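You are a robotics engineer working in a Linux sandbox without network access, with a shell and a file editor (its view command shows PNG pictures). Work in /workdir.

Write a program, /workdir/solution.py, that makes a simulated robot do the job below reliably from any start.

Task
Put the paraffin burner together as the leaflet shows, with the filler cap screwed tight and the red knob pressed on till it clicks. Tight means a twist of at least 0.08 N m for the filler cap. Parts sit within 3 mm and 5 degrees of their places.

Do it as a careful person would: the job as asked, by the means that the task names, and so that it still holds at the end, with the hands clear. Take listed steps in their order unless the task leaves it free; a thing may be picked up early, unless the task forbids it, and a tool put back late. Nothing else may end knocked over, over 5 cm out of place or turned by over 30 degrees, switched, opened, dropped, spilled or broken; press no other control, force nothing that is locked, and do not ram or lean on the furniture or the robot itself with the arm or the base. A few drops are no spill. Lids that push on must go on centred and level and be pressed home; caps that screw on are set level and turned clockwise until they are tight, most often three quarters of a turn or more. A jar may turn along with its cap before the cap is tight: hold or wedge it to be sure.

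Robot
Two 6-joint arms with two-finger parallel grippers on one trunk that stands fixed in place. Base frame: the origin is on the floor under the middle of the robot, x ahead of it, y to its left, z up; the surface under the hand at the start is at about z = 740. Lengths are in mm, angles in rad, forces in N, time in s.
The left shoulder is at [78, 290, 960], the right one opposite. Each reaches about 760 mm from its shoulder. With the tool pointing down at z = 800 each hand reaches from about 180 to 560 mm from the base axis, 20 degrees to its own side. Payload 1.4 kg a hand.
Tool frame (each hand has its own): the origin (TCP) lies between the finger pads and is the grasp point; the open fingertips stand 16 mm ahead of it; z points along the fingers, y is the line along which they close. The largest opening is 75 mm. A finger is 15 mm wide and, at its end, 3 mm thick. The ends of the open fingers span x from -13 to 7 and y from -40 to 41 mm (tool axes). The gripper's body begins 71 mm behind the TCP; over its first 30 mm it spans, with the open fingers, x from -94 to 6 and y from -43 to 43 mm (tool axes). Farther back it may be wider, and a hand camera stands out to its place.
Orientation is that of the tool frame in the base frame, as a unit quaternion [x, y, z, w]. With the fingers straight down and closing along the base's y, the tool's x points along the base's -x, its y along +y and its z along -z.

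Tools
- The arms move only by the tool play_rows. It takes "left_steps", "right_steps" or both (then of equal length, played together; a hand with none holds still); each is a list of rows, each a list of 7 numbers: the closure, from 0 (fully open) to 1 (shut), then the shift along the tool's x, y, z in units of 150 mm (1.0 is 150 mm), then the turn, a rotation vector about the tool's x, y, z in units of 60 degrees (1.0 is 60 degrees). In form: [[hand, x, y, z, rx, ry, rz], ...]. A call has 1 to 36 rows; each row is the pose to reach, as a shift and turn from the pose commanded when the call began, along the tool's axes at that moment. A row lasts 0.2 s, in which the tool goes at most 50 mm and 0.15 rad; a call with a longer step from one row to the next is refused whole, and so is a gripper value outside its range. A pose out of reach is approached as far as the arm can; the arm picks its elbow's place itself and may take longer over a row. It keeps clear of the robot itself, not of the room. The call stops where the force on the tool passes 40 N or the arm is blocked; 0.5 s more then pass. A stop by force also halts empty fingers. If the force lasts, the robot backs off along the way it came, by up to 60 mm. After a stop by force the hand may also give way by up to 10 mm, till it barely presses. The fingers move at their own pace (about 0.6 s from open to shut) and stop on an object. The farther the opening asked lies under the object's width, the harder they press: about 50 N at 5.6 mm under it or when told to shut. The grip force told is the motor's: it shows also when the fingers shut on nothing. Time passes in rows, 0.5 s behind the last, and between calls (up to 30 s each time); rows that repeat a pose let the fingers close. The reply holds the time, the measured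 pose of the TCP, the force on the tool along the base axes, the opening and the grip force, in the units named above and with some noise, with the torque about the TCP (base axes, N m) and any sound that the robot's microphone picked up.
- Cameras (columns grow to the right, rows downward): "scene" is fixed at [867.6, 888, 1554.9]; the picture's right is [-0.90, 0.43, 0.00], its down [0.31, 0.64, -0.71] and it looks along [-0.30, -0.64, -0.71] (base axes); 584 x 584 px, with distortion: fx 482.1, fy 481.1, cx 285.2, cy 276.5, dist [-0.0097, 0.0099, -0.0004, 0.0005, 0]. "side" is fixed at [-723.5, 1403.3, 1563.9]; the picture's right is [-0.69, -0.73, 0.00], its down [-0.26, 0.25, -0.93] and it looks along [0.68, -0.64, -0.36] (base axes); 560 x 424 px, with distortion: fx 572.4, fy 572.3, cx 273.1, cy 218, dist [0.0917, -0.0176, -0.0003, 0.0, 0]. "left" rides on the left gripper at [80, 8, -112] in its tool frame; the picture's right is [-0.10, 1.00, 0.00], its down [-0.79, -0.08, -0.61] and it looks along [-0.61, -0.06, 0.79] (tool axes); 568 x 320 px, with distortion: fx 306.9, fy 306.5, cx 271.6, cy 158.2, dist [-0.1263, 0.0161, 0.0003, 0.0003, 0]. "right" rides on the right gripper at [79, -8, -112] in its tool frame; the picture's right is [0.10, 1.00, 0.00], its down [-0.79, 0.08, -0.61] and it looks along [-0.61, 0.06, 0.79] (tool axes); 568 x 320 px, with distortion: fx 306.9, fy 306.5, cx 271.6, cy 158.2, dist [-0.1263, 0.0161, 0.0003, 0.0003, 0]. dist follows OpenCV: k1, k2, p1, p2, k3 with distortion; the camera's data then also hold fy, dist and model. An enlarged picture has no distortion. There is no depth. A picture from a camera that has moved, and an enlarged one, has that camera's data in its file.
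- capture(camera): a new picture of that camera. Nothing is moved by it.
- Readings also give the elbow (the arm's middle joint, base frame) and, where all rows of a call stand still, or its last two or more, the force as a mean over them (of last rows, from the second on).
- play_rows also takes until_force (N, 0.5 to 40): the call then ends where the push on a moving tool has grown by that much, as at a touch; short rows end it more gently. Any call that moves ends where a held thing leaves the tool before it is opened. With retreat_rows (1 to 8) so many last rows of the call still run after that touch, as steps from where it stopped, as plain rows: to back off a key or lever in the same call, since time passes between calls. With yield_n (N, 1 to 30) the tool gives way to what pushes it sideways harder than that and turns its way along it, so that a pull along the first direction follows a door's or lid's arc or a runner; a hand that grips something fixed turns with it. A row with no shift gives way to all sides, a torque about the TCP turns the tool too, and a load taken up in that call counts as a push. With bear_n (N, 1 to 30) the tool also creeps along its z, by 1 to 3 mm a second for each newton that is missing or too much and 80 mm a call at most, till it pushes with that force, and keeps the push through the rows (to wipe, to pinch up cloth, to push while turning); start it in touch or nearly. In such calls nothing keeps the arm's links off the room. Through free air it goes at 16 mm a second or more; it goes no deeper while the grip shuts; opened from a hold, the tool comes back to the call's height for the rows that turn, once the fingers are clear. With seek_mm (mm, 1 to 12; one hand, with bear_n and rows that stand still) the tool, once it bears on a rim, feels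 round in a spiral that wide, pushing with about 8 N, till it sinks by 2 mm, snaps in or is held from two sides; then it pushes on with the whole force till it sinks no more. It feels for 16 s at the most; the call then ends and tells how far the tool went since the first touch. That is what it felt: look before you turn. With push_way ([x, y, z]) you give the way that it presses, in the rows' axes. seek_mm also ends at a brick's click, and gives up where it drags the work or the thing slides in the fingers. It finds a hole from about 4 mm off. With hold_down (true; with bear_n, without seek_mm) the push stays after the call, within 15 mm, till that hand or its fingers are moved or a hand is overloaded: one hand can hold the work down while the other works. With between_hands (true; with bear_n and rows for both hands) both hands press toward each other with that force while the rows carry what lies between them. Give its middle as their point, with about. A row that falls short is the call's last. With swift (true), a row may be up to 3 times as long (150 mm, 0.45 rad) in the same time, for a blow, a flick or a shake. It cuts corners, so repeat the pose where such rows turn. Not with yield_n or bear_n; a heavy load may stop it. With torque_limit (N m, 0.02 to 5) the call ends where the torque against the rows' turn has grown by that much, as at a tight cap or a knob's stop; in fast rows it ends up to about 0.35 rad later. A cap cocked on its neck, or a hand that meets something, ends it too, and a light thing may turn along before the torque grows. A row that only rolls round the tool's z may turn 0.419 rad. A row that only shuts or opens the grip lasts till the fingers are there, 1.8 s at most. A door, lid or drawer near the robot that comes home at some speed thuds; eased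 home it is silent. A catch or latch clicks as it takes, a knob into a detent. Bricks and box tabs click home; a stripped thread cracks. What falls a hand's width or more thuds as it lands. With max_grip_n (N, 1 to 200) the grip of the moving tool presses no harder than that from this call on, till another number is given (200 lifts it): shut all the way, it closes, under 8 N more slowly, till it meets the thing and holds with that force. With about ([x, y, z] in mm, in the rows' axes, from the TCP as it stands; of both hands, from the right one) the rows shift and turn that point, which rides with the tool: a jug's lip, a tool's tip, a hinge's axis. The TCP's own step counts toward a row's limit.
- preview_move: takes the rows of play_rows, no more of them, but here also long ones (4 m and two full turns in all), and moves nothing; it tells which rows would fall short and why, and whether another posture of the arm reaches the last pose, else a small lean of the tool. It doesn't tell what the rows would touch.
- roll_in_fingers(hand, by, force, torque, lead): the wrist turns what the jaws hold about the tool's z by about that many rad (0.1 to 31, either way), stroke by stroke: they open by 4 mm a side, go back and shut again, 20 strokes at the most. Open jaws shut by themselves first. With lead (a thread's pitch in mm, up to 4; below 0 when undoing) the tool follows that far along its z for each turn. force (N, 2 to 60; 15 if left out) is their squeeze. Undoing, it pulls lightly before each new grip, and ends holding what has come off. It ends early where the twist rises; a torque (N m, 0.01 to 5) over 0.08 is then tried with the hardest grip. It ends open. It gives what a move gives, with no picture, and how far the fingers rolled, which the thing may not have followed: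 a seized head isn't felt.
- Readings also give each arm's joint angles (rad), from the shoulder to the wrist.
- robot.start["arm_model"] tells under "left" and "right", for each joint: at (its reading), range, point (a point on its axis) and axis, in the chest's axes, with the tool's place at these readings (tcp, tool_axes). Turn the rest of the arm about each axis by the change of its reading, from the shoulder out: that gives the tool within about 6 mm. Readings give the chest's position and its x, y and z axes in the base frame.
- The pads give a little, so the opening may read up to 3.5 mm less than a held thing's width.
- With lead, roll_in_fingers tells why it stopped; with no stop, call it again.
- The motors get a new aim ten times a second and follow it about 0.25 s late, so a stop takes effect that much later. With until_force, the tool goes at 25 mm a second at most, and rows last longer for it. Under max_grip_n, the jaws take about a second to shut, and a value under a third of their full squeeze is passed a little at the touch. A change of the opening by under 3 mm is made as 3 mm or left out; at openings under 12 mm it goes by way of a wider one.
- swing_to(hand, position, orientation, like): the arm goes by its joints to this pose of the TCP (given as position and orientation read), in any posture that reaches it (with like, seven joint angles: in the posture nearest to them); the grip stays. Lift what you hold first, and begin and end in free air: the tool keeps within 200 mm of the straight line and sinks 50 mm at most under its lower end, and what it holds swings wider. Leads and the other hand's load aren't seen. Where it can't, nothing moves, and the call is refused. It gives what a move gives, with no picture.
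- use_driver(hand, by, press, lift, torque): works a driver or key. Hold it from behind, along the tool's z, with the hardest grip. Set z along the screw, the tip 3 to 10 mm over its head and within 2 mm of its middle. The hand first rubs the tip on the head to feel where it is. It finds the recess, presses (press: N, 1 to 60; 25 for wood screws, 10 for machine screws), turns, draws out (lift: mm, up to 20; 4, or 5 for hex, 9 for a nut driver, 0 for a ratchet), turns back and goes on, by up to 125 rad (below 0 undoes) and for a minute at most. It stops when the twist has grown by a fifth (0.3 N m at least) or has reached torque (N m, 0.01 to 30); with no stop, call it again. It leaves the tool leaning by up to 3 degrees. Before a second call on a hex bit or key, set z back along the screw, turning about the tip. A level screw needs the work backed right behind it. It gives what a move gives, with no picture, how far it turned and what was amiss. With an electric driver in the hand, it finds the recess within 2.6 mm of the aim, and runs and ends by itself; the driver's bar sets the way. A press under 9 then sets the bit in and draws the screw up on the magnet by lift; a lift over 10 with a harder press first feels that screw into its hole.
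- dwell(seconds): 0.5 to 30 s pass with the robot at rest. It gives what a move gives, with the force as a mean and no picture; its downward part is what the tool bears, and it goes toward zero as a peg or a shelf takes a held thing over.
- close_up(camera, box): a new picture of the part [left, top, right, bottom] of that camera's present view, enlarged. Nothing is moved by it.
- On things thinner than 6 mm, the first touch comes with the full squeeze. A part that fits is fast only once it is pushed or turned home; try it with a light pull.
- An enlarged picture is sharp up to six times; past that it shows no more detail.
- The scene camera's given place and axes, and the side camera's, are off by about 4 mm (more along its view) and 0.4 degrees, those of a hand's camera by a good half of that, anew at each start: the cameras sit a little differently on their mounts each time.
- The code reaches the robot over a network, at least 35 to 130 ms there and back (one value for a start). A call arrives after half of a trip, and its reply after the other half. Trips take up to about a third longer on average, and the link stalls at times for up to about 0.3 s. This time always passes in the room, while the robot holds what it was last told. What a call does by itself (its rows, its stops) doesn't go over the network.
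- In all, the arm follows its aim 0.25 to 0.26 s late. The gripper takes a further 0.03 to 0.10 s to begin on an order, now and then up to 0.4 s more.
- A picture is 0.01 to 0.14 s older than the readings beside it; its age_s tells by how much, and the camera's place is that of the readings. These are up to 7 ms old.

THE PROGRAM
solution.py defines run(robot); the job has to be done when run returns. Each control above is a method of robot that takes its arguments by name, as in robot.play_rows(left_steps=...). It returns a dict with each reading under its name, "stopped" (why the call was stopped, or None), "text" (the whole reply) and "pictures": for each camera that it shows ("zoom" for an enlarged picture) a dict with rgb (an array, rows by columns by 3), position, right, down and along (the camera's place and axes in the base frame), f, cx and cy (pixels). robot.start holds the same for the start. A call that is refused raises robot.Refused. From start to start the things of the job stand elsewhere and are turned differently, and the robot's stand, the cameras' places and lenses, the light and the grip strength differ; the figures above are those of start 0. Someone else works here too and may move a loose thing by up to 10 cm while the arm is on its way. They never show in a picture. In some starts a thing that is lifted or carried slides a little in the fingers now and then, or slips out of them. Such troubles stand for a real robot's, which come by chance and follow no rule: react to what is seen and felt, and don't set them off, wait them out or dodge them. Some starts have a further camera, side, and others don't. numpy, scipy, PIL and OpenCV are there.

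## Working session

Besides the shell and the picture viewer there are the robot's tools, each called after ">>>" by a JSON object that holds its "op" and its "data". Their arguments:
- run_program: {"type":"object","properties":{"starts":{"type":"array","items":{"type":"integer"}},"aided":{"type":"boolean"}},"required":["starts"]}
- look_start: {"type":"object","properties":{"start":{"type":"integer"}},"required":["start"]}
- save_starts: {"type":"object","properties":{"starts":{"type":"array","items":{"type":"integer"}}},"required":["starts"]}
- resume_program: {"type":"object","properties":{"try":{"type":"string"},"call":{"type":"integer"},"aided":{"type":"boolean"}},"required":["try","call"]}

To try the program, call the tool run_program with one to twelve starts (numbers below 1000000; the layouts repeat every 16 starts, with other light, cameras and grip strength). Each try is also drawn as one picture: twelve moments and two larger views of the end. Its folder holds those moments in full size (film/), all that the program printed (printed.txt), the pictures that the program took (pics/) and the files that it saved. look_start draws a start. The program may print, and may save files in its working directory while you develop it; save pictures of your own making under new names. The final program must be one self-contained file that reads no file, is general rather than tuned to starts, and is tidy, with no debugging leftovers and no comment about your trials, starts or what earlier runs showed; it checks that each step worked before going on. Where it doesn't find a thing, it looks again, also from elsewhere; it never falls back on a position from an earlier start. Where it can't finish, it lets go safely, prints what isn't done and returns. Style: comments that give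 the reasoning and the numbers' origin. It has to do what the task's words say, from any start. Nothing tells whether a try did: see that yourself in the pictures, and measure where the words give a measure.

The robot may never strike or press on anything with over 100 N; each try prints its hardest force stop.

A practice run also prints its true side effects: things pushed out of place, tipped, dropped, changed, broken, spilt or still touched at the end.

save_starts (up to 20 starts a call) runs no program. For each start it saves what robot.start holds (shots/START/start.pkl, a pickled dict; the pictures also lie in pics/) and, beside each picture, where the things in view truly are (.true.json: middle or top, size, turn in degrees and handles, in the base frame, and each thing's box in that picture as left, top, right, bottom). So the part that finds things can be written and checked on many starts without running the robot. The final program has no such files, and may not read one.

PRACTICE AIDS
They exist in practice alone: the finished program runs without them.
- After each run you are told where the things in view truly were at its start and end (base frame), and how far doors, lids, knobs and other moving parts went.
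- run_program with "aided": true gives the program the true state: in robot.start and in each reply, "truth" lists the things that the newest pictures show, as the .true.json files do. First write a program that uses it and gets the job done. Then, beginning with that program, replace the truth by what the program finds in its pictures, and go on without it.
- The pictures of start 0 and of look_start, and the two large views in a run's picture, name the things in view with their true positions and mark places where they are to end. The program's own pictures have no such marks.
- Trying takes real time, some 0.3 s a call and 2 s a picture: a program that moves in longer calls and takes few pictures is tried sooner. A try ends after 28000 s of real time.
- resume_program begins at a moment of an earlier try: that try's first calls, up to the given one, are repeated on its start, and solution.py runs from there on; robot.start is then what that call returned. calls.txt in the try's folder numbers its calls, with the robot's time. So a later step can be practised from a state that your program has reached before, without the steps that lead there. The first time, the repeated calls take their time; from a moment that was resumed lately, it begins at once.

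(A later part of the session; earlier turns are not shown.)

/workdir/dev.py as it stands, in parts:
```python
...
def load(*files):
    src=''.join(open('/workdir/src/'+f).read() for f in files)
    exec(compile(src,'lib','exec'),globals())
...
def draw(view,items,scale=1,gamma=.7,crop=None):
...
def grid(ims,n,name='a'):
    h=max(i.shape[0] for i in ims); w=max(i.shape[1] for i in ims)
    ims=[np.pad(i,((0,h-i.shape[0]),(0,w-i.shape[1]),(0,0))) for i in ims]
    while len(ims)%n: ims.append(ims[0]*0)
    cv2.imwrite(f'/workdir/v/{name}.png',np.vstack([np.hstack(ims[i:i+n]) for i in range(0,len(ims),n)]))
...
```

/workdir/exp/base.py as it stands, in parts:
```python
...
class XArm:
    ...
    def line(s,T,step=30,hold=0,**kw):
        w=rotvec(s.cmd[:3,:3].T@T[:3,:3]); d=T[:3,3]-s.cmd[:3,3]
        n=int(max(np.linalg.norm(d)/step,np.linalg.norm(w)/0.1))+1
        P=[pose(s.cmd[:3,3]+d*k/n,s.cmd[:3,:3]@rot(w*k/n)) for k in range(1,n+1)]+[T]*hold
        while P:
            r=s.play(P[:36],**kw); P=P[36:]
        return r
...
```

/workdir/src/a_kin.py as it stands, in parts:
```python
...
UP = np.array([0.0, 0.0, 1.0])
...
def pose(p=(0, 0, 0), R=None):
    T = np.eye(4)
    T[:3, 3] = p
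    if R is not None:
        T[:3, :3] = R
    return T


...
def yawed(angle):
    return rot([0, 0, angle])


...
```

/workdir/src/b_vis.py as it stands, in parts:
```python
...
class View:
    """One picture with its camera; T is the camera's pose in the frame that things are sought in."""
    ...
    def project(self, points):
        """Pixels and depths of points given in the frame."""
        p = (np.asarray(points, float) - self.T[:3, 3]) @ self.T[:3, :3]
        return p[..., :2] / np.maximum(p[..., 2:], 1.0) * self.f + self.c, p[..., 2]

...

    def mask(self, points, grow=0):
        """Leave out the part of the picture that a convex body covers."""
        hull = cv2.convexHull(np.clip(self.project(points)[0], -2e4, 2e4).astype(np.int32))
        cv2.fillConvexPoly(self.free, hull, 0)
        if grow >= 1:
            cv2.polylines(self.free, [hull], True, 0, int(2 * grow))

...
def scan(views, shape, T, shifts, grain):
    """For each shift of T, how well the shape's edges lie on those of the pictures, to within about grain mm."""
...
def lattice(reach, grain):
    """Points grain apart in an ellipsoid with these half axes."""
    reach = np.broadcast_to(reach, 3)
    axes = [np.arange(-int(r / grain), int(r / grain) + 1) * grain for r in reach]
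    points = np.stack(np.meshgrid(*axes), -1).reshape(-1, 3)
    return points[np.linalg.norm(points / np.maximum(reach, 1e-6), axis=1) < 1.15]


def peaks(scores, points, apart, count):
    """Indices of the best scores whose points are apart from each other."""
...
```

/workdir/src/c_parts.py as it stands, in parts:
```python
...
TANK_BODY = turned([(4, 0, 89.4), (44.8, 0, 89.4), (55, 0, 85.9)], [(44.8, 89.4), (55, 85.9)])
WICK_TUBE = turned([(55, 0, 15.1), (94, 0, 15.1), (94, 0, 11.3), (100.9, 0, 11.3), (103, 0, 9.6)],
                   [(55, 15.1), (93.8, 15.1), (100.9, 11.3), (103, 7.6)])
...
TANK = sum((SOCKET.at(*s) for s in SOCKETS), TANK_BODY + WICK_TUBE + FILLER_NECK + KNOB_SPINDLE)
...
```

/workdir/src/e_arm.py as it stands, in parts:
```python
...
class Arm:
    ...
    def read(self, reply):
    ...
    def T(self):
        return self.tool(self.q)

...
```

View /workdir/v/a.png

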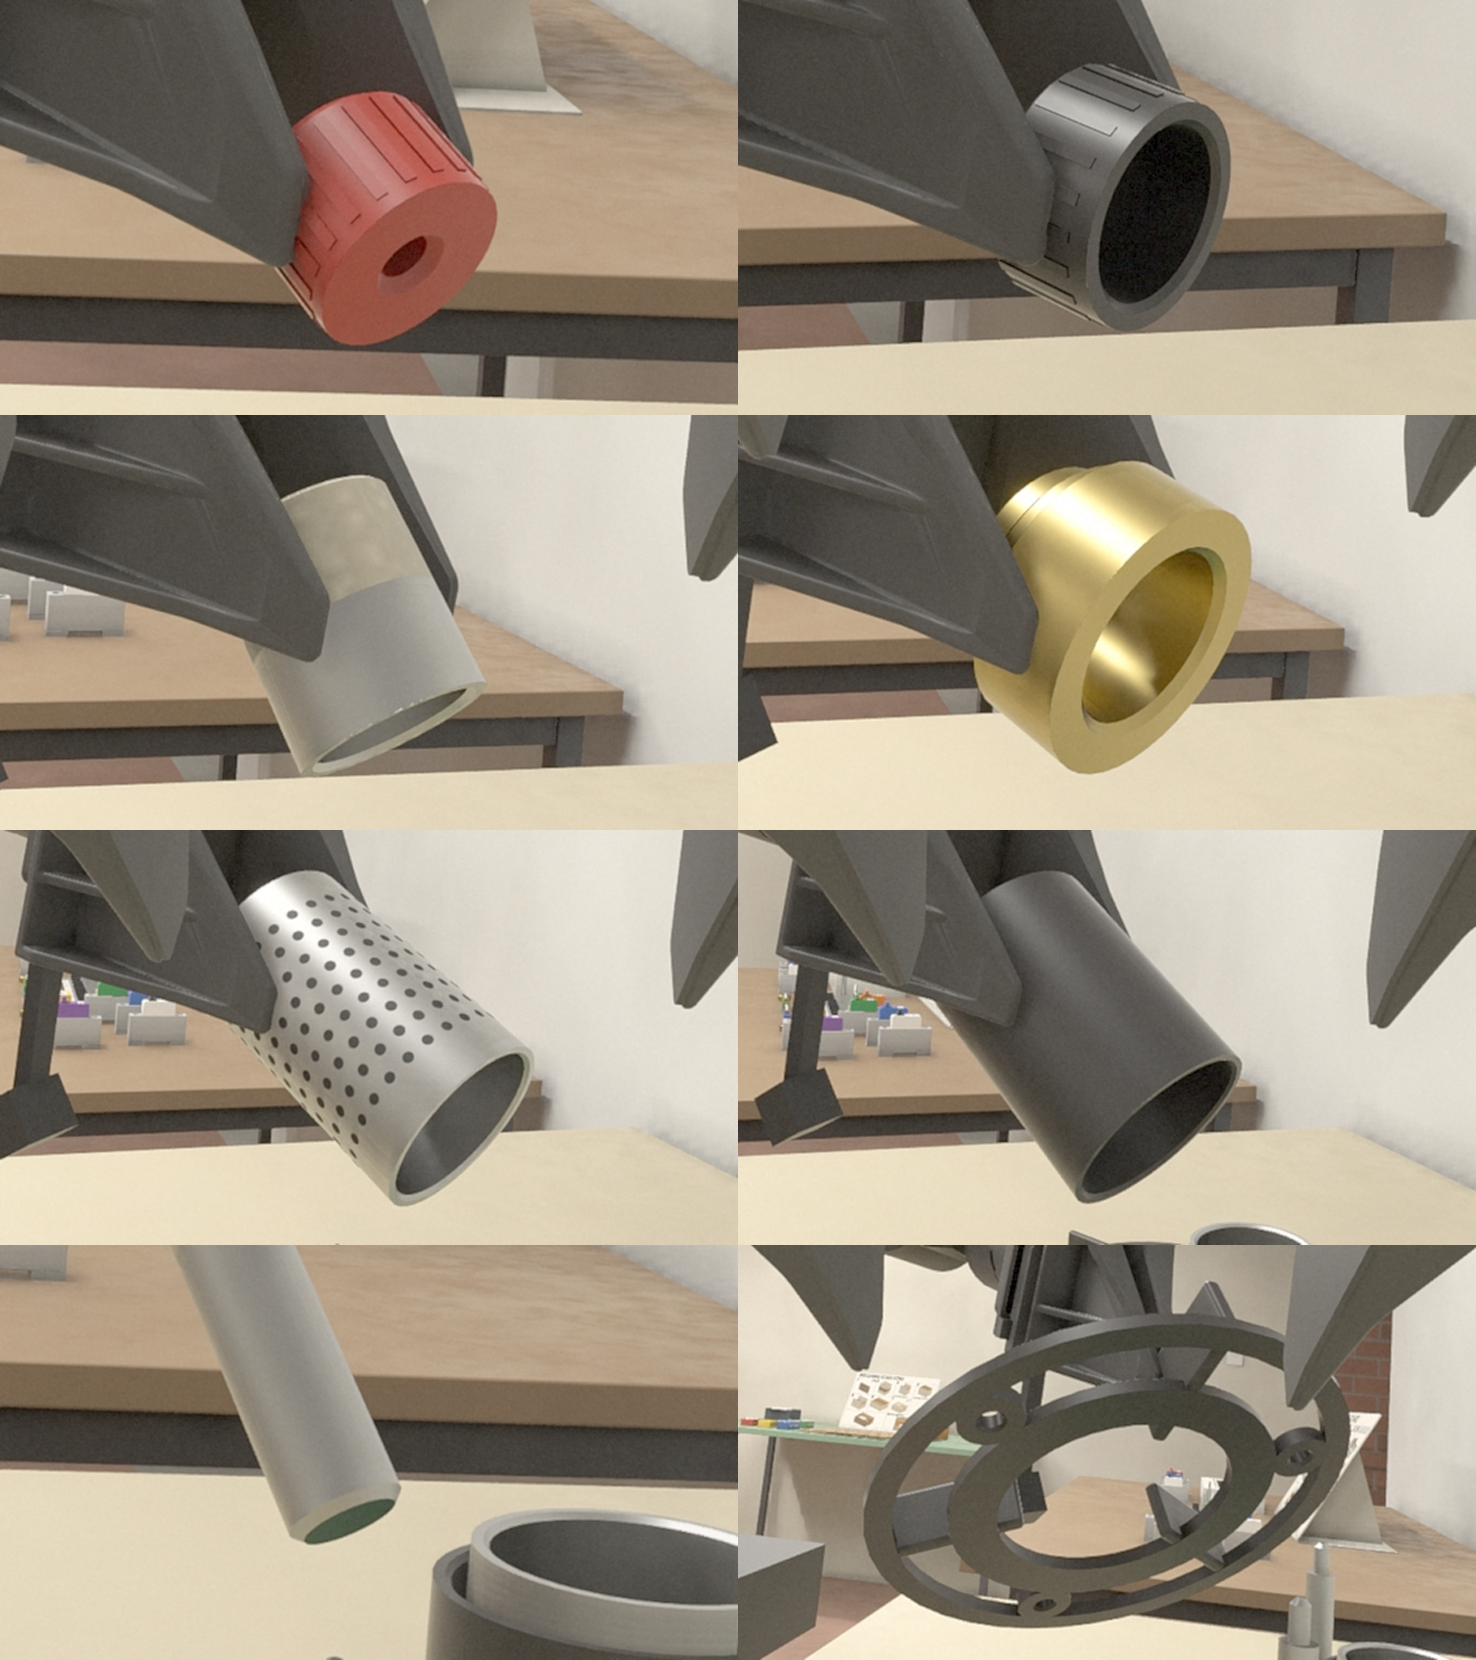

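```bash
cd /workdir; ls -l --time-style=full-iso runs/008_start6/printed.txt runs/008_start13/printed.txt runs/008_start6/n001.jpg runs/008_start13/n001.jpg; tail -1 runs/008_start6/printed.txt | cut -c1-200; tail -1 runs/008_start13/printed.txt | cut -c1-200; sed -n 56,93p runs/008_start13/printed.txt | cut -c1-220; python3 - <<'E'
import pickle
L=pickle.load(open('layouts.pkl','rb'))
import numpy as np
print(type(L), L[0][0] if isinstance(L[0],list) else L[0])
for k in range(16):
    d={t['name']:t for t in L[k]}
    n=[x for x in d if 'leaf' in x or 'instr' in x]
    t=d['paraffin burner tank']
    print(k,t['centre'][:2],[(d[x]['centre'],d[x]['size'],d[x]['yaw']) for x in n], d['leg holder']['centre'][:2], d['leg holder']['yaw'] if 'leg holder' in d else None)
E
```

```text
-rw-r--r-- 1 agent agent 56827 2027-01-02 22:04:23.670450148 +0000 runs/008_start13/n001.jpg
-rw-r--r-- 1 agent agent 29488 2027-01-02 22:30:26.878045921 +0000 runs/008_start13/printed.txt
-rw-r--r-- 1 agent agent 59310 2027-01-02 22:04:23.868226702 +0000 runs/008_start6/n001.jpg
-rw-r--r-- 1 agent agent 15724 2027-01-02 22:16:20.334005451 +0000 runs/008_start6/printed.txt
<run_path>.Trouble: the left hand can't reach [616. 310. 923.]
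<run_path>.Trouble: the left hand can't reach [491. 146. 978.]
[  314| 313]     off [-1.38 -0.34  4.11] tilt [0.15 0.22] sd [0.15 0.18 0.17 0.51 0.5  0.01]
[  316| 317] #30 sight filler cap 0.57 178 [-1.15 -1.37  0.17] 0.63 230 [-1.56  0.23 -0.08] | part 0.65 139 dhold [ 0.02  0.01 -0.03  0.06 -0.04  0.  ]
[  316| 317]     off [0.98 0.09 4.93] tilt [-0.09  0.08] sd [0.14 0.19 0.16 0.51 0.5  0.01]
[  316| 317]     hover [ 0.98  0.09 73.93] tilt [-0.09  0.08] F [ 4.2 -1.4  0.3] M [0.02, 0.07, 0.02] dq [ 2.91  3.12  6.01 -3.56  7.96  0.12] w 31.1
[  319| 321]     first [-0.55 -0.8  62.26] tilt [ 0.37 -0.14] F [-6.3  2.7  3. ] M [-0.03, -0.06, 0.02] dq [  0.8   14.92   4.86 -16.21  -0.69  -0.4 ] w 31.1
[  321| 323]     second [-0.42 -0.59 61.55] tilt [ 0.39 -0.3 ] F [-2.7  1.7  8.3] M [-0.1, 0.01, 0.01] dq [  0.07  28.99  21.65 -45.1   -2.7   -1.14] w 31.1
[  321| 324]     press 5 [-0.22 -1.05 62.04] tilt [ 0.19 -0.36] F [ 2.3 -0.1  5.1] M [0.04, 0.04, 0.02] dq [ -0.14  32.18   4.62 -14.7    0.56   0.61] w 31.1
[  323| 325]     press 10 [-0.07 -1.3  60.66] tilt [ 0.58 -0.15] F [-4.9  1.2  8.7] M [-0.09, -0.05, -0.05] dq [ -1.78  47.98  30.4  -43.45  -3.54  -1.38] w 31.1
[  324| 327]     eased [ 0.09 -0.86 63.05] tilt [ 0.47 -0.29] F [ 4.  -0.7  4. ] M [-0.03, 0.02, -0.04] dq [ -1.3   15.46  14.27 -19.62  -1.88  -3.83] w 31.1
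[  324| 328] #31 sight filler cap 0.58 92 [-1.73 -1.82 -0.3 ] 0.67 148 [-1.79 -0.19 -0.11] | part 0.67 138 dhold [ 0.14 -0.03  0.02 -0.2  -0.29 -0.  ]
[  324| 328]     off [-0.02 -0.08 -6.06] tilt [ 0.16 -0.34] sd [0.14 0.19 0.17 0.52 0.5  0.01]
[  324| 328] swings [-100.  -90.  -80.  -70.  -60.  -50.  -40.  -30.  -20.  -10.    0.   10.   20.   30.   40.   50.   60.   70.   80.   90.  100.]
[  327| 332] stroke 0 -33.91 h -33.15 z [ 0.62  1.33 -0.58] M [-0.06, -0.01, -0.04] F [-4.2  1.3  3.5] dq [  2.21  15.08  14.47 -18.12  -3.4  -10.37]
[  329| 334] stroke 0 -68.28 h -67.81 z [ 1.35 -0.05 -0.37] M [0.04, 0.2, 0.07] F [ 4.  -3.4  4.2] dq [ 1.75 19.01  9.16 -7.72 -8.39 -5.81]
[  330| 337] stroke 0 -96.93 h -96.4 z [ 0.96 -0.64 -0.84] M [-0.03, 0.09, 0.04] F [ 3.7 -1.1  4.3] dq [  1.    15.37  13.9   -3.8  -14.29  -7.61]
[  330| 338] [([534.0, 136.0, 791.0], [740.0, 843.0], 0, -102.0), ([474.0, 149.0, 811.0], [802.0, 820.0], 0, 23.0)]
[  351| 358] stroke 1 31.25 h 31.99 z [-2.94  2.22 -2.76] M [0.02, -0.11, 0.04] F [-4.3 -0.4  0.9] dq [  3.    10.47  13.56  -5.34  17.26 -10.5 ]
[  354| 362] stroke 1 -31.78 h -31.09 z [-0.09  1.59 -2.71] M [0.13, -0.04, 0.02] F [ 1.1 -1.8  4.1] dq [  2.78  12.63   9.91 -12.75   7.29  -8.89]
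[  357| 366] stroke 1 -94.81 h -94.51 z [ 1.22  0.38 -3.42] M [0.04, 0.32, 0.02] F [ 4.3 -2.9  3.1] dq [ 2.12 13.9   4.29 -0.39 -9.75 -2.4 ]
[  357| 367] [([534.0, 136.0, 791.0], [740.0, 843.0], 0, -102.0), ([473.0, 149.0, 810.0], [801.0, 819.0], 0, -171.0)]
[  376| 384] stroke 2 31.25 h 31.71 z [-3.32  1.3  -4.16] M [-0.01, -0.02, 0.06] F [-3.3 -0.6  0.9] dq [ 1.6  11.23  6.46  2.19 20.26 -6.76]
[  379| 389] stroke 2 -31.78 h -31.26 z [-0.78  0.74 -3.92] M [0.07, 0.06, 0.09] F [ 3.2 -2.9  4. ] dq [-1.17 11.67  6.27 -9.02  3.42 -9.9 ]
[  382| 393] stroke 2 -94.81 h -94.23 z [ 0.85 -0.28 -5.01] M [-0.03, -0.15, 0.03] F [-0.6 -1.4  1.8] dq [ 1.19  4.32 14.82 -8.47 -7.98 -8.27]
[  382| 394] [([534.0, 136.0, 791.0], [740.0, 843.0], 0, -102.0), ([473.0, 149.0, 808.0], [799.0, 817.0], 0, -5.0)]
[  400| 412] stroke 3 31.25 h 31.77 z [-1.75  0.33 -3.41] M [-0.05, 0.12, -0.01] F [ 6.6 -1.6  2.8] dq [-0.38 12.36  8.82  5.67 17.12 -9.74]
[  404| 417] stroke 3 -31.78 h -31.37 z [ 0.83  2.72 -3.53] M [0.04, 0.03, 0.07] F [ 3.1 -2.   2.4] dq [  3.83  10.24  10.92 -10.35   3.26  -2.92]
[  407| 421] stroke 3 -94.81 h -94.0 z [ 0.62 -0.3  -4.79] M [-0.02, -0.17, -0.02] F [-0.4 -0.3  1.7] dq [  2.14   3.    18.72 -12.86  -5.11 -11.31]
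[  407| 422] [([534.0, 136.0, 791.0], [740.0, 843.0], 0, -102.0), ([473.0, 149.0, 807.0], [798.0, 816.0], 0, 164.0)]
[  427| 441] stroke 4 31.25 h 33.31 z [-0.45  1.33 -3.99] M [-0.08, -0.02, 0.23] F [-2.4 -0.2  1.9] dq [  3.9    7.51  15.37   1.61  14.99 -32.4 ]
[  431| 446] stroke 4 -31.78 h -29.31 z [ 0.67 -0.12 -5.47] M [-0.04, -0.04, 0.23] F [-0.1 -1.   1.6] dq [  2.6    2.4   18.37  -7.85   7.48 -40.11]
[  434| 451] stroke 4 -94.81 h -93.14 z [ 0.76  0.   -6.77] M [-0.06, 0.02, 0.3] F [ 3.6 -0.7  1.5] dq [  3.75   1.6   13.27  -2.03  -2.24 -24.76]
[  434| 452] [([534.0, 136.0, 791.0], [740.0, 843.0], 0, -102.0), ([473.0, 149.0, 806.0], [797.0, 815.0], 0, 120.0)]
[  454| 469]   REPLY left ['stopped in row 11 (left hand): the torque grew by the amount asked; the commanded pose is now the measured one']
[  454| 469] stroke 5 31.25 h 58.01 z [ 0.57  1.76 -3.12] M [-0.01, -0.05, -0.11] F [ 3.7 -1.2  2.9] dq [ 0.  0.  0. -0.  0. -0.]
[  454| 469] [([534.0, 136.0, 791.0], [740.0, 843.0], 0, -102.0), ([473.0, 149.0, 806.0], [797.0, 815.0], 0, 121.0)]
[  457| 474] #32 after filler cap 0.58 [ 0.28 -0.35 57.2 ] [ 0.34 -0.24]
[  457| 475] [([534.0, 136.0, 791.0], [740.0, 843.0], 0), ([473.0, 149.0, 806.0], [797.0, 815.0], 0)]
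[  457| 475] wick costs [ inf  inf  inf  inf  inf  inf  inf 4.5  4.95  inf  inf]
<class 'dict'> {'name': 'paraffin burner tank', 'centre': [503.0, 240.0, 791.0], 'size': [180.0, 180.0, 103.0], 'yaw': -175.0, 'tilt': 0, 'foot_top_z': [740.0, 843.0], 'box': [282, 95, 416, 216]}
0 [503.0, 240.0] [] [352.0, -282.0] -83.0
1 [436.0, 219.0] [] [466.0, -370.0] -61.0
2 [503.0, 260.0] [] [454.0, -132.0] -90.0
3 [303.0, 526.0] [([540.0, 669.0, 873.0], [420.0, 193.0, 265.0], -41.0)] [581.0, 162.0] -51.0
4 [454.0, 192.0] [] [540.0, -211.0] -123.0
5 [574.0, 258.0] [] [513.0, -262.0] -102.0
6 [570.0, 270.0] [] [624.0, -119.0] -70.0
7 [571.0, 139.0] [] [438.0, -222.0] -112.0
8 [531.0, 112.0] [] [462.0, -254.0] -102.0
9 [568.0, 281.0] [] [470.0, -144.0] -72.0
10 [495.0, 324.0] [] [485.0, -156.0] -61.0Traceback (most recent call last):
  File "<stdin>", line 9, in <module>
KeyError: 'leg holder'
```

```bash
cd /workdir; cat >> src/b_vis.py <<'E'


def sweep(views, shape, centre, reach, grain, variants=(np.eye(4),), count=3):
    """The likeliest poses of a shape on the level of centre, within reach mm of it, best first, each with its score.

    A shape looks much the same anywhere in a tile of 90 mm, so its edges are worked out once for each tile.
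    """
    side = int(45 / grain) + 1
    shifts = np.stack(np.meshgrid(*[np.arange(-side, side + 1) * grain] * 2, [0]), -1).reshape(-1, 3)
    found = []
    for tile in centre + lattice([reach + 10, reach + 10, 0], 90):
        near = [view for view in views if view.shows(tile + 20 * UP, 70)]
        for V in variants if near else ():
            scores = scan(near, shape, pose(tile) @ V, shifts, grain)
            found += [(scores[k], pose(tile + shifts[k]) @ V) for k in peaks(scores, shifts, 20, 2)]
    if not found:
        return []
    scores, places = np.array([s for s, _ in found]), np.array([T[:3, 3] for _, T in found])
    return [found[k] for k in peaks(scores, places, 20, count)]
E
python3 - <<'E'
import re
p='/workdir/src/b_vis.py'; s=open(p).read()
s=s.replace('''    def mask(self, points, grow=0):''','''    def shows(self, point, beyond=0.0):
        """Whether a point is in the picture, or less than so many mm beyond its sides."""
        uv, depth = self.project(point)
        return depth > 60 and (np.abs(uv - self.size / 2) < self.size / 2 + beyond * self.f / depth).all()

    def mask(self, points, grow=0):''')
open(p,'w').write(s)
E
cat > /tmp/t.py <<'E'
exec(open('dev.py').read()); load('e_arm.py')
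L=pickle.load(open('layouts.pkl','rb'))
ims=[]
for k in range(16):
    st=pickle.load(open(f'shots/{k}/start.pkl','rb'))
    t=[t for t in L[k] if 'tank' in t['name']][0]
    out=[]
    for cam in ('scene','left','right'):
        v=View(st['pictures'][cam]); t0=time.time()
        c=sweep([v],TANK_BODY+WICK_TUBE,np.array([450,150,740.]),550,3.0,[pose([0,0,z]) for z in (-25,0,25)])
        out.append(cam+' '+' '.join('%.2f:%d'%(s,np.linalg.norm(T[:2,3]-t['centre'][:2])) for s,T in c)+' t%.1f'%(time.time()-t0))
        if cam=='left': ims.append(cv2.resize(draw(v,[(TANK,T) for s,T in c[:1]])[::-1,::-1],None,fx=.7,fy=.7,interpolation=cv2.INTER_AREA))
    print(k,' | '.join(out))
grid(ims,4)
E
python3 /tmp/t.py
```

```text
0 scene 0.47:336 0.46:322 0.45:3 t2.8 | left 0.35:47 0.34:35 0.34:407 t1.6 | right 0.42:156 0.41:98 0.37:122 t1.5
1 scene 0.53:557 0.51:533 0.51:584 t2.7 | left 0.36:5 0.36:35 0.35:491 t1.7 | right 0.32:691 0.30:706 0.28:717 t1.1
2 scene 0.50:22 0.49:325 0.47:313 t2.8 | left 0.42:278 0.40:270 0.39:269 t1.5 | right 0.35:557 0.35:578 0.32:571 t1.0
3 scene 0.44:9 0.44:18 0.36:38 t2.7 | left 0.44:14 0.42:10 0.38:693 t1.4 | right 0.41:283 0.39:585 0.36:614 t1.6
4 scene 0.49:582 0.48:17 0.46:327 t2.7 | left 0.38:291 0.34:7 0.34:19 t1.5 | right 0.34:605 0.33:551 0.30:350 t1.0
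5 scene 0.49:653 0.44:383 0.44:675 t2.6 | left 0.54:272 0.50:301 0.50:283 t1.4 | right 0.32:509 0.32:350 0.32:306 t1.5
6 scene 0.48:3 0.45:385 0.44:21 t2.7 | left 0.44:337 0.41:347 0.37:326 t1.7 | right 0.34:246 0.33:290 0.33:658 t1.6
7 scene 0.46:369 0.45:7 0.44:14 t2.7 | left 0.36:353 0.34:4 0.31:350 t1.6 | right 0.53:100 0.49:71 0.41:59 t1.0
8 scene 0.38:461 0.35:440 0.34:5 t2.6 | left 0.41:355 0.41:9 0.40:370 t1.7 | right 0.41:75 0.38:486 0.36:468 t1.1
9 scene 0.46:20 0.45:7 0.42:39 t2.7 | left 0.59:437 0.58:418 0.51:429 t1.6 | right 0.38:512 0.37:512 0.37:521 t1.0
10 scene 0.48:332 0.46:30 0.45:8 t2.7 | left 0.46:259 0.41:256 0.38:242 t1.6 | right 0.33:716 0.32:626 0.31:634 t1.0
11 scene 0.48:434 0.46:422 0.44:7 t2.7 | left 0.42:406 0.34:403 0.28:337 t1.5 | right 0.38:550 0.37:531 0.36:580 t1.1
12 scene 0.41:17 0.40:5 0.37:38 t2.4 | left 0.37:346 0.35:403 0.35:400 t1.6 | right 0.37:462 0.35:459 0.33:245 t1.0
13 scene 0.46:312 0.46:7 0.45:16 t2.9 | left 0.39:439 0.36:417 0.35:435 t1.5 | right 0.56:95 0.54:138 0.52:43 t1.1
14 scene 0.37:71 0.37:545 0.36:9 t2.8 | left 0.42:503 0.37:310 0.36:284 t1.6 | right 0.35:556 0.31:566 0.28:577 t1.0
15 scene 0.42:477 0.40:460 0.39:5 t2.8 | left 0.31:65 0.31:488 0.30:334 t1.6 | right 0.45:412 0.44:324 0.42:369 t1.5
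```

View /workdir/v/a.png

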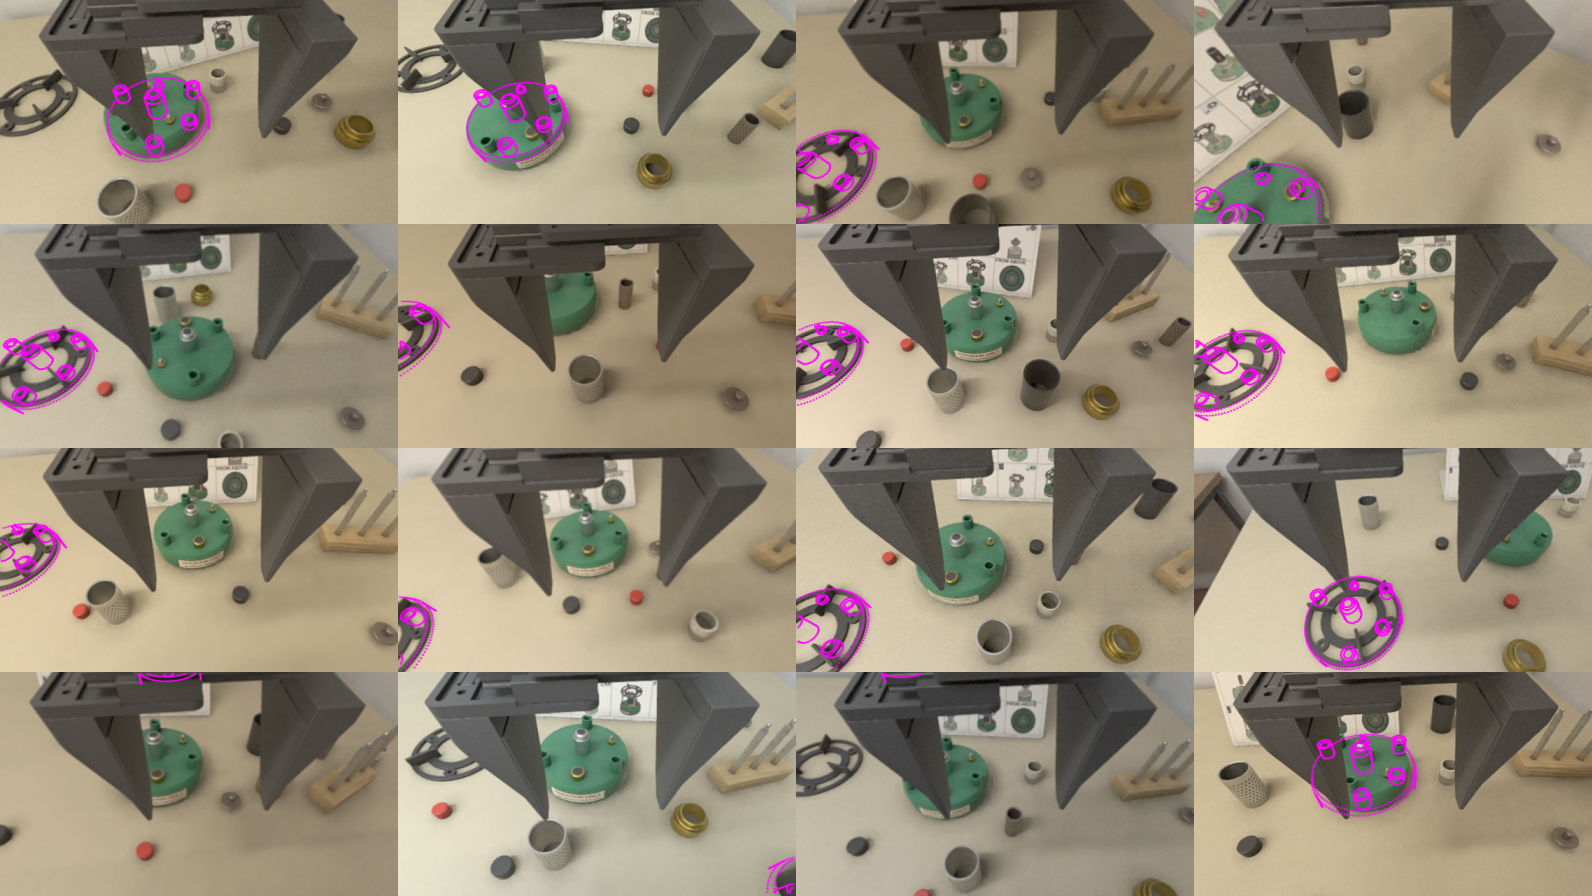

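```bash
cd /workdir; cat > /tmp/t.py <<'E'
exec(open('dev.py').read())
L=pickle.load(open('layouts.pkl','rb'))
ims=[]
for k in range(16):
    im=np.full((390,390,3),255,np.uint8)
    P=lambda x,y:(int(195+(100-y)*.25),int(350-x*.33*.76))
    cv2.rectangle(im,P(-85,432),P(165,-432),(200,200,200),-1)
    for s in (1,-1): cv2.circle(im,P(60,300*s),int(600*.25),(220,220,220),1)
    cv2.line(im,P(0,-500),P(1200,-500),(0,0,255),1)
    for t in L[k]:
        c=t['centre']; n=t['name']
        if 'holder' in n or t['size'][0]>300:
            R=yawed(np.radians(t['yaw']))[:2,:2]; h=np.array(t['size'][:2])/2
            cv2.polylines(im,[np.array([P(*(c[:2]+R@(h*s))) for s in ([1,1],[1,-1],[-1,-1],[-1,1])])],True,(0,120,200))
        else:
            cv2.circle(im,P(*c[:2]),max(2,int(t['size'][0]/2*.25)),(0,150,0) if 'tank' in n else (0,0,0),1)
            if 'leg' not in n: cv2.putText(im,n.split()[-1][:2] if 'tube' not in n else n[:2].upper(),P(*c[:2]),0,.35,(255,0,0))
    cv2.putText(im,str(k),(5,20),0,.6,(0,0,0)); ims.append(im)
grid(ims,4)
print([ (k,t['name'],t['centre'],t['yaw']) for k in range(16) for t in L[k] if t['size'][0]>300])
print([len(L[k]) for k in range(16)])
E
python3 /tmp/t.py
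```

```text
[(3, 'burner leaflet', [540.0, 669.0, 873.0], -41.0)]
[14, 14, 14, 15, 14, 14, 14, 14, 14, 14, 14, 13, 14, 14, 14, 14]
```

View /workdir/v/a.png

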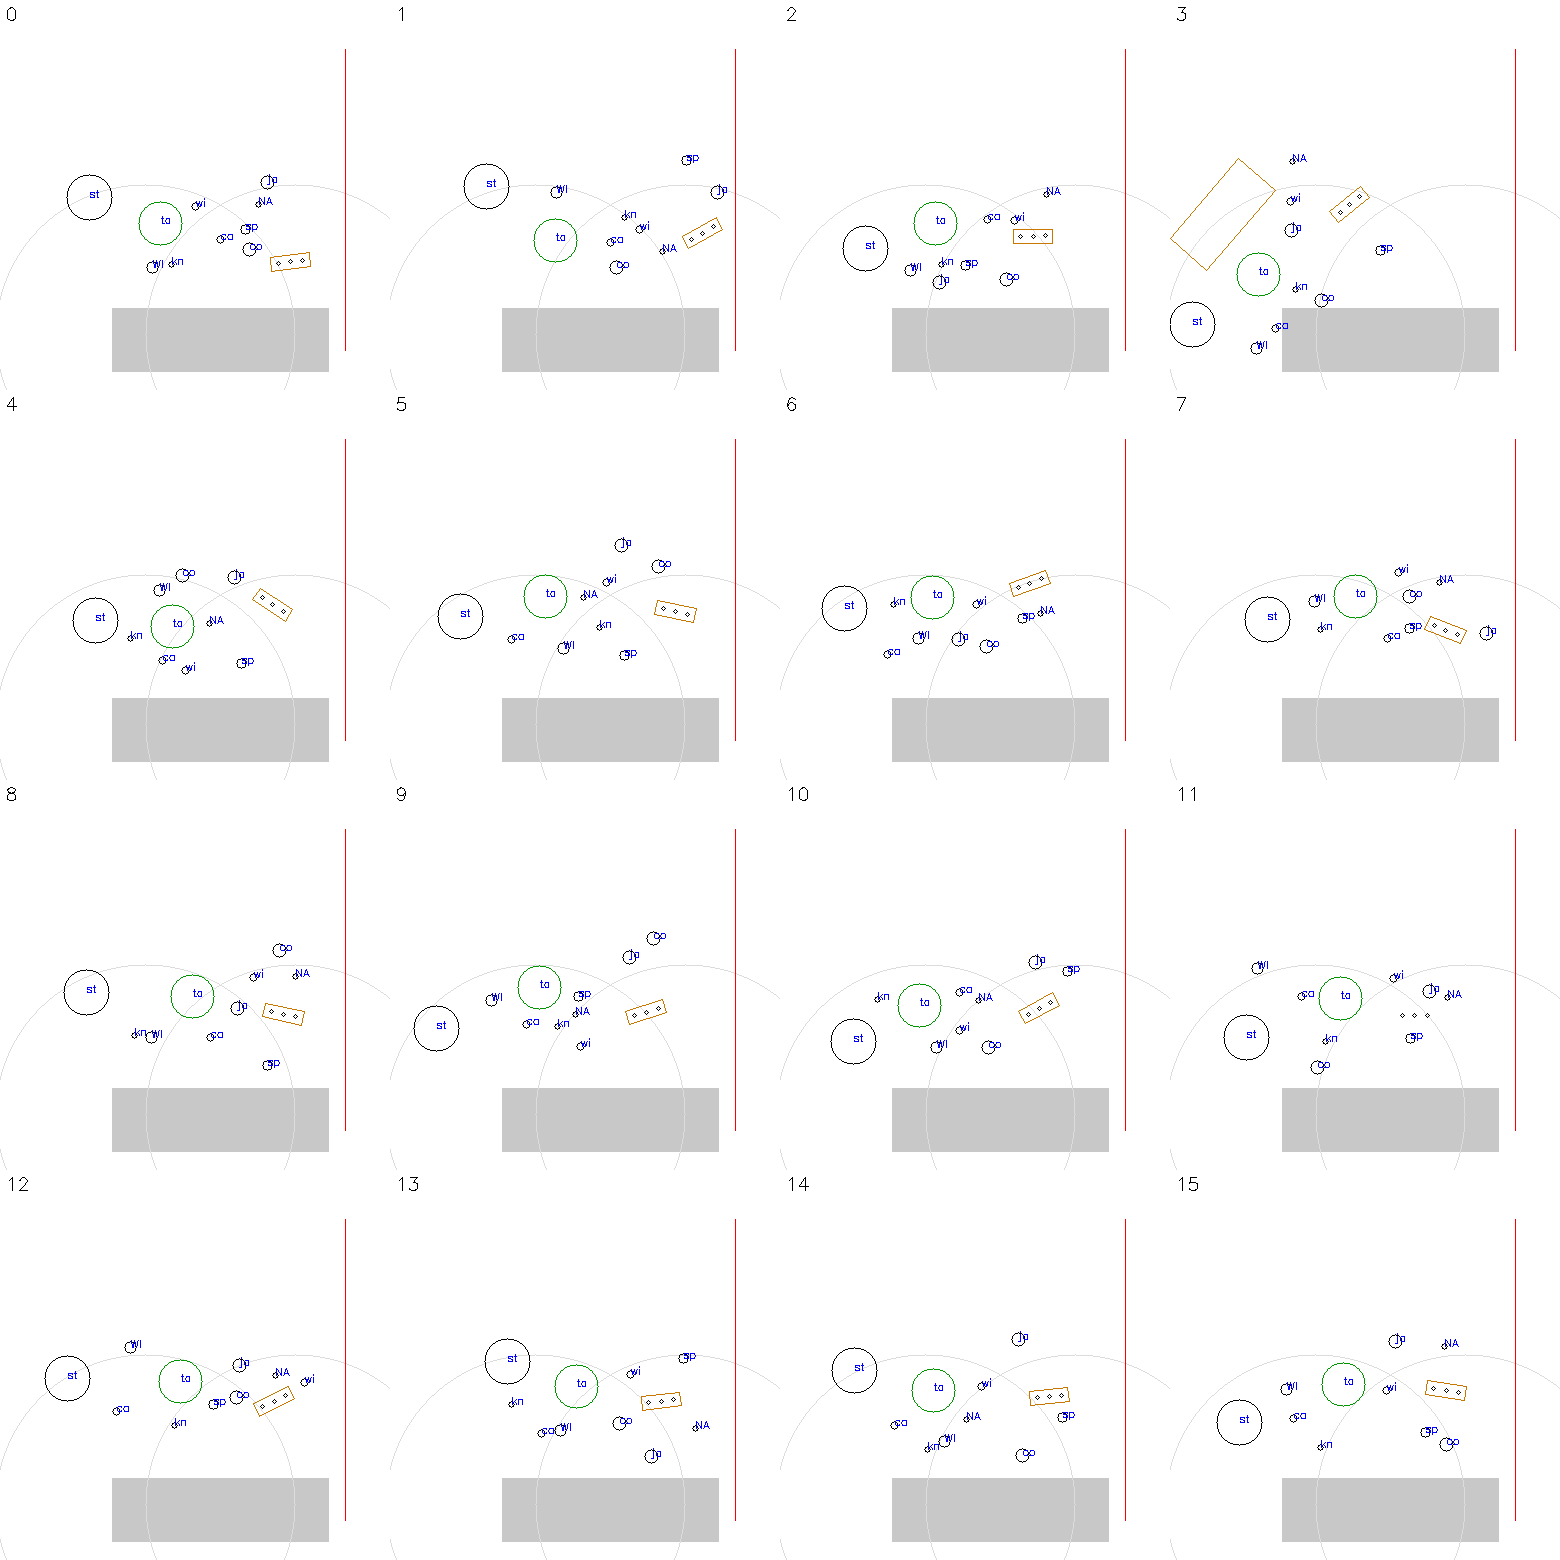

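```bash
cd /workdir; cat > /tmp/t.py <<'E'
exec(open('dev.py').read())
ims=[]
for k in range(16):
    st=pickle.load(open(f'shots/{k}/start.pkl','rb'))
    v=View(st['pictures']['scene']); im=draw(v,[])
    for y,col in ((-500,(0,0,255)),(-600,(255,0,0)),(-700,(0,255,0))):
        uv=v.project([[200,y,740],[1000,y,740]])[0].astype(int); cv2.line(im,tuple(uv[0]),tuple(uv[1]),col,1,cv2.LINE_AA)
    im=cv2.resize(im,(400,400),interpolation=cv2.INTER_AREA); cv2.putText(im,str(k),(5,20),0,.6,(0,0,0)); ims.append(im)
grid(ims,4)
E
python3 /tmp/t.py
```

```text
(no output)
```

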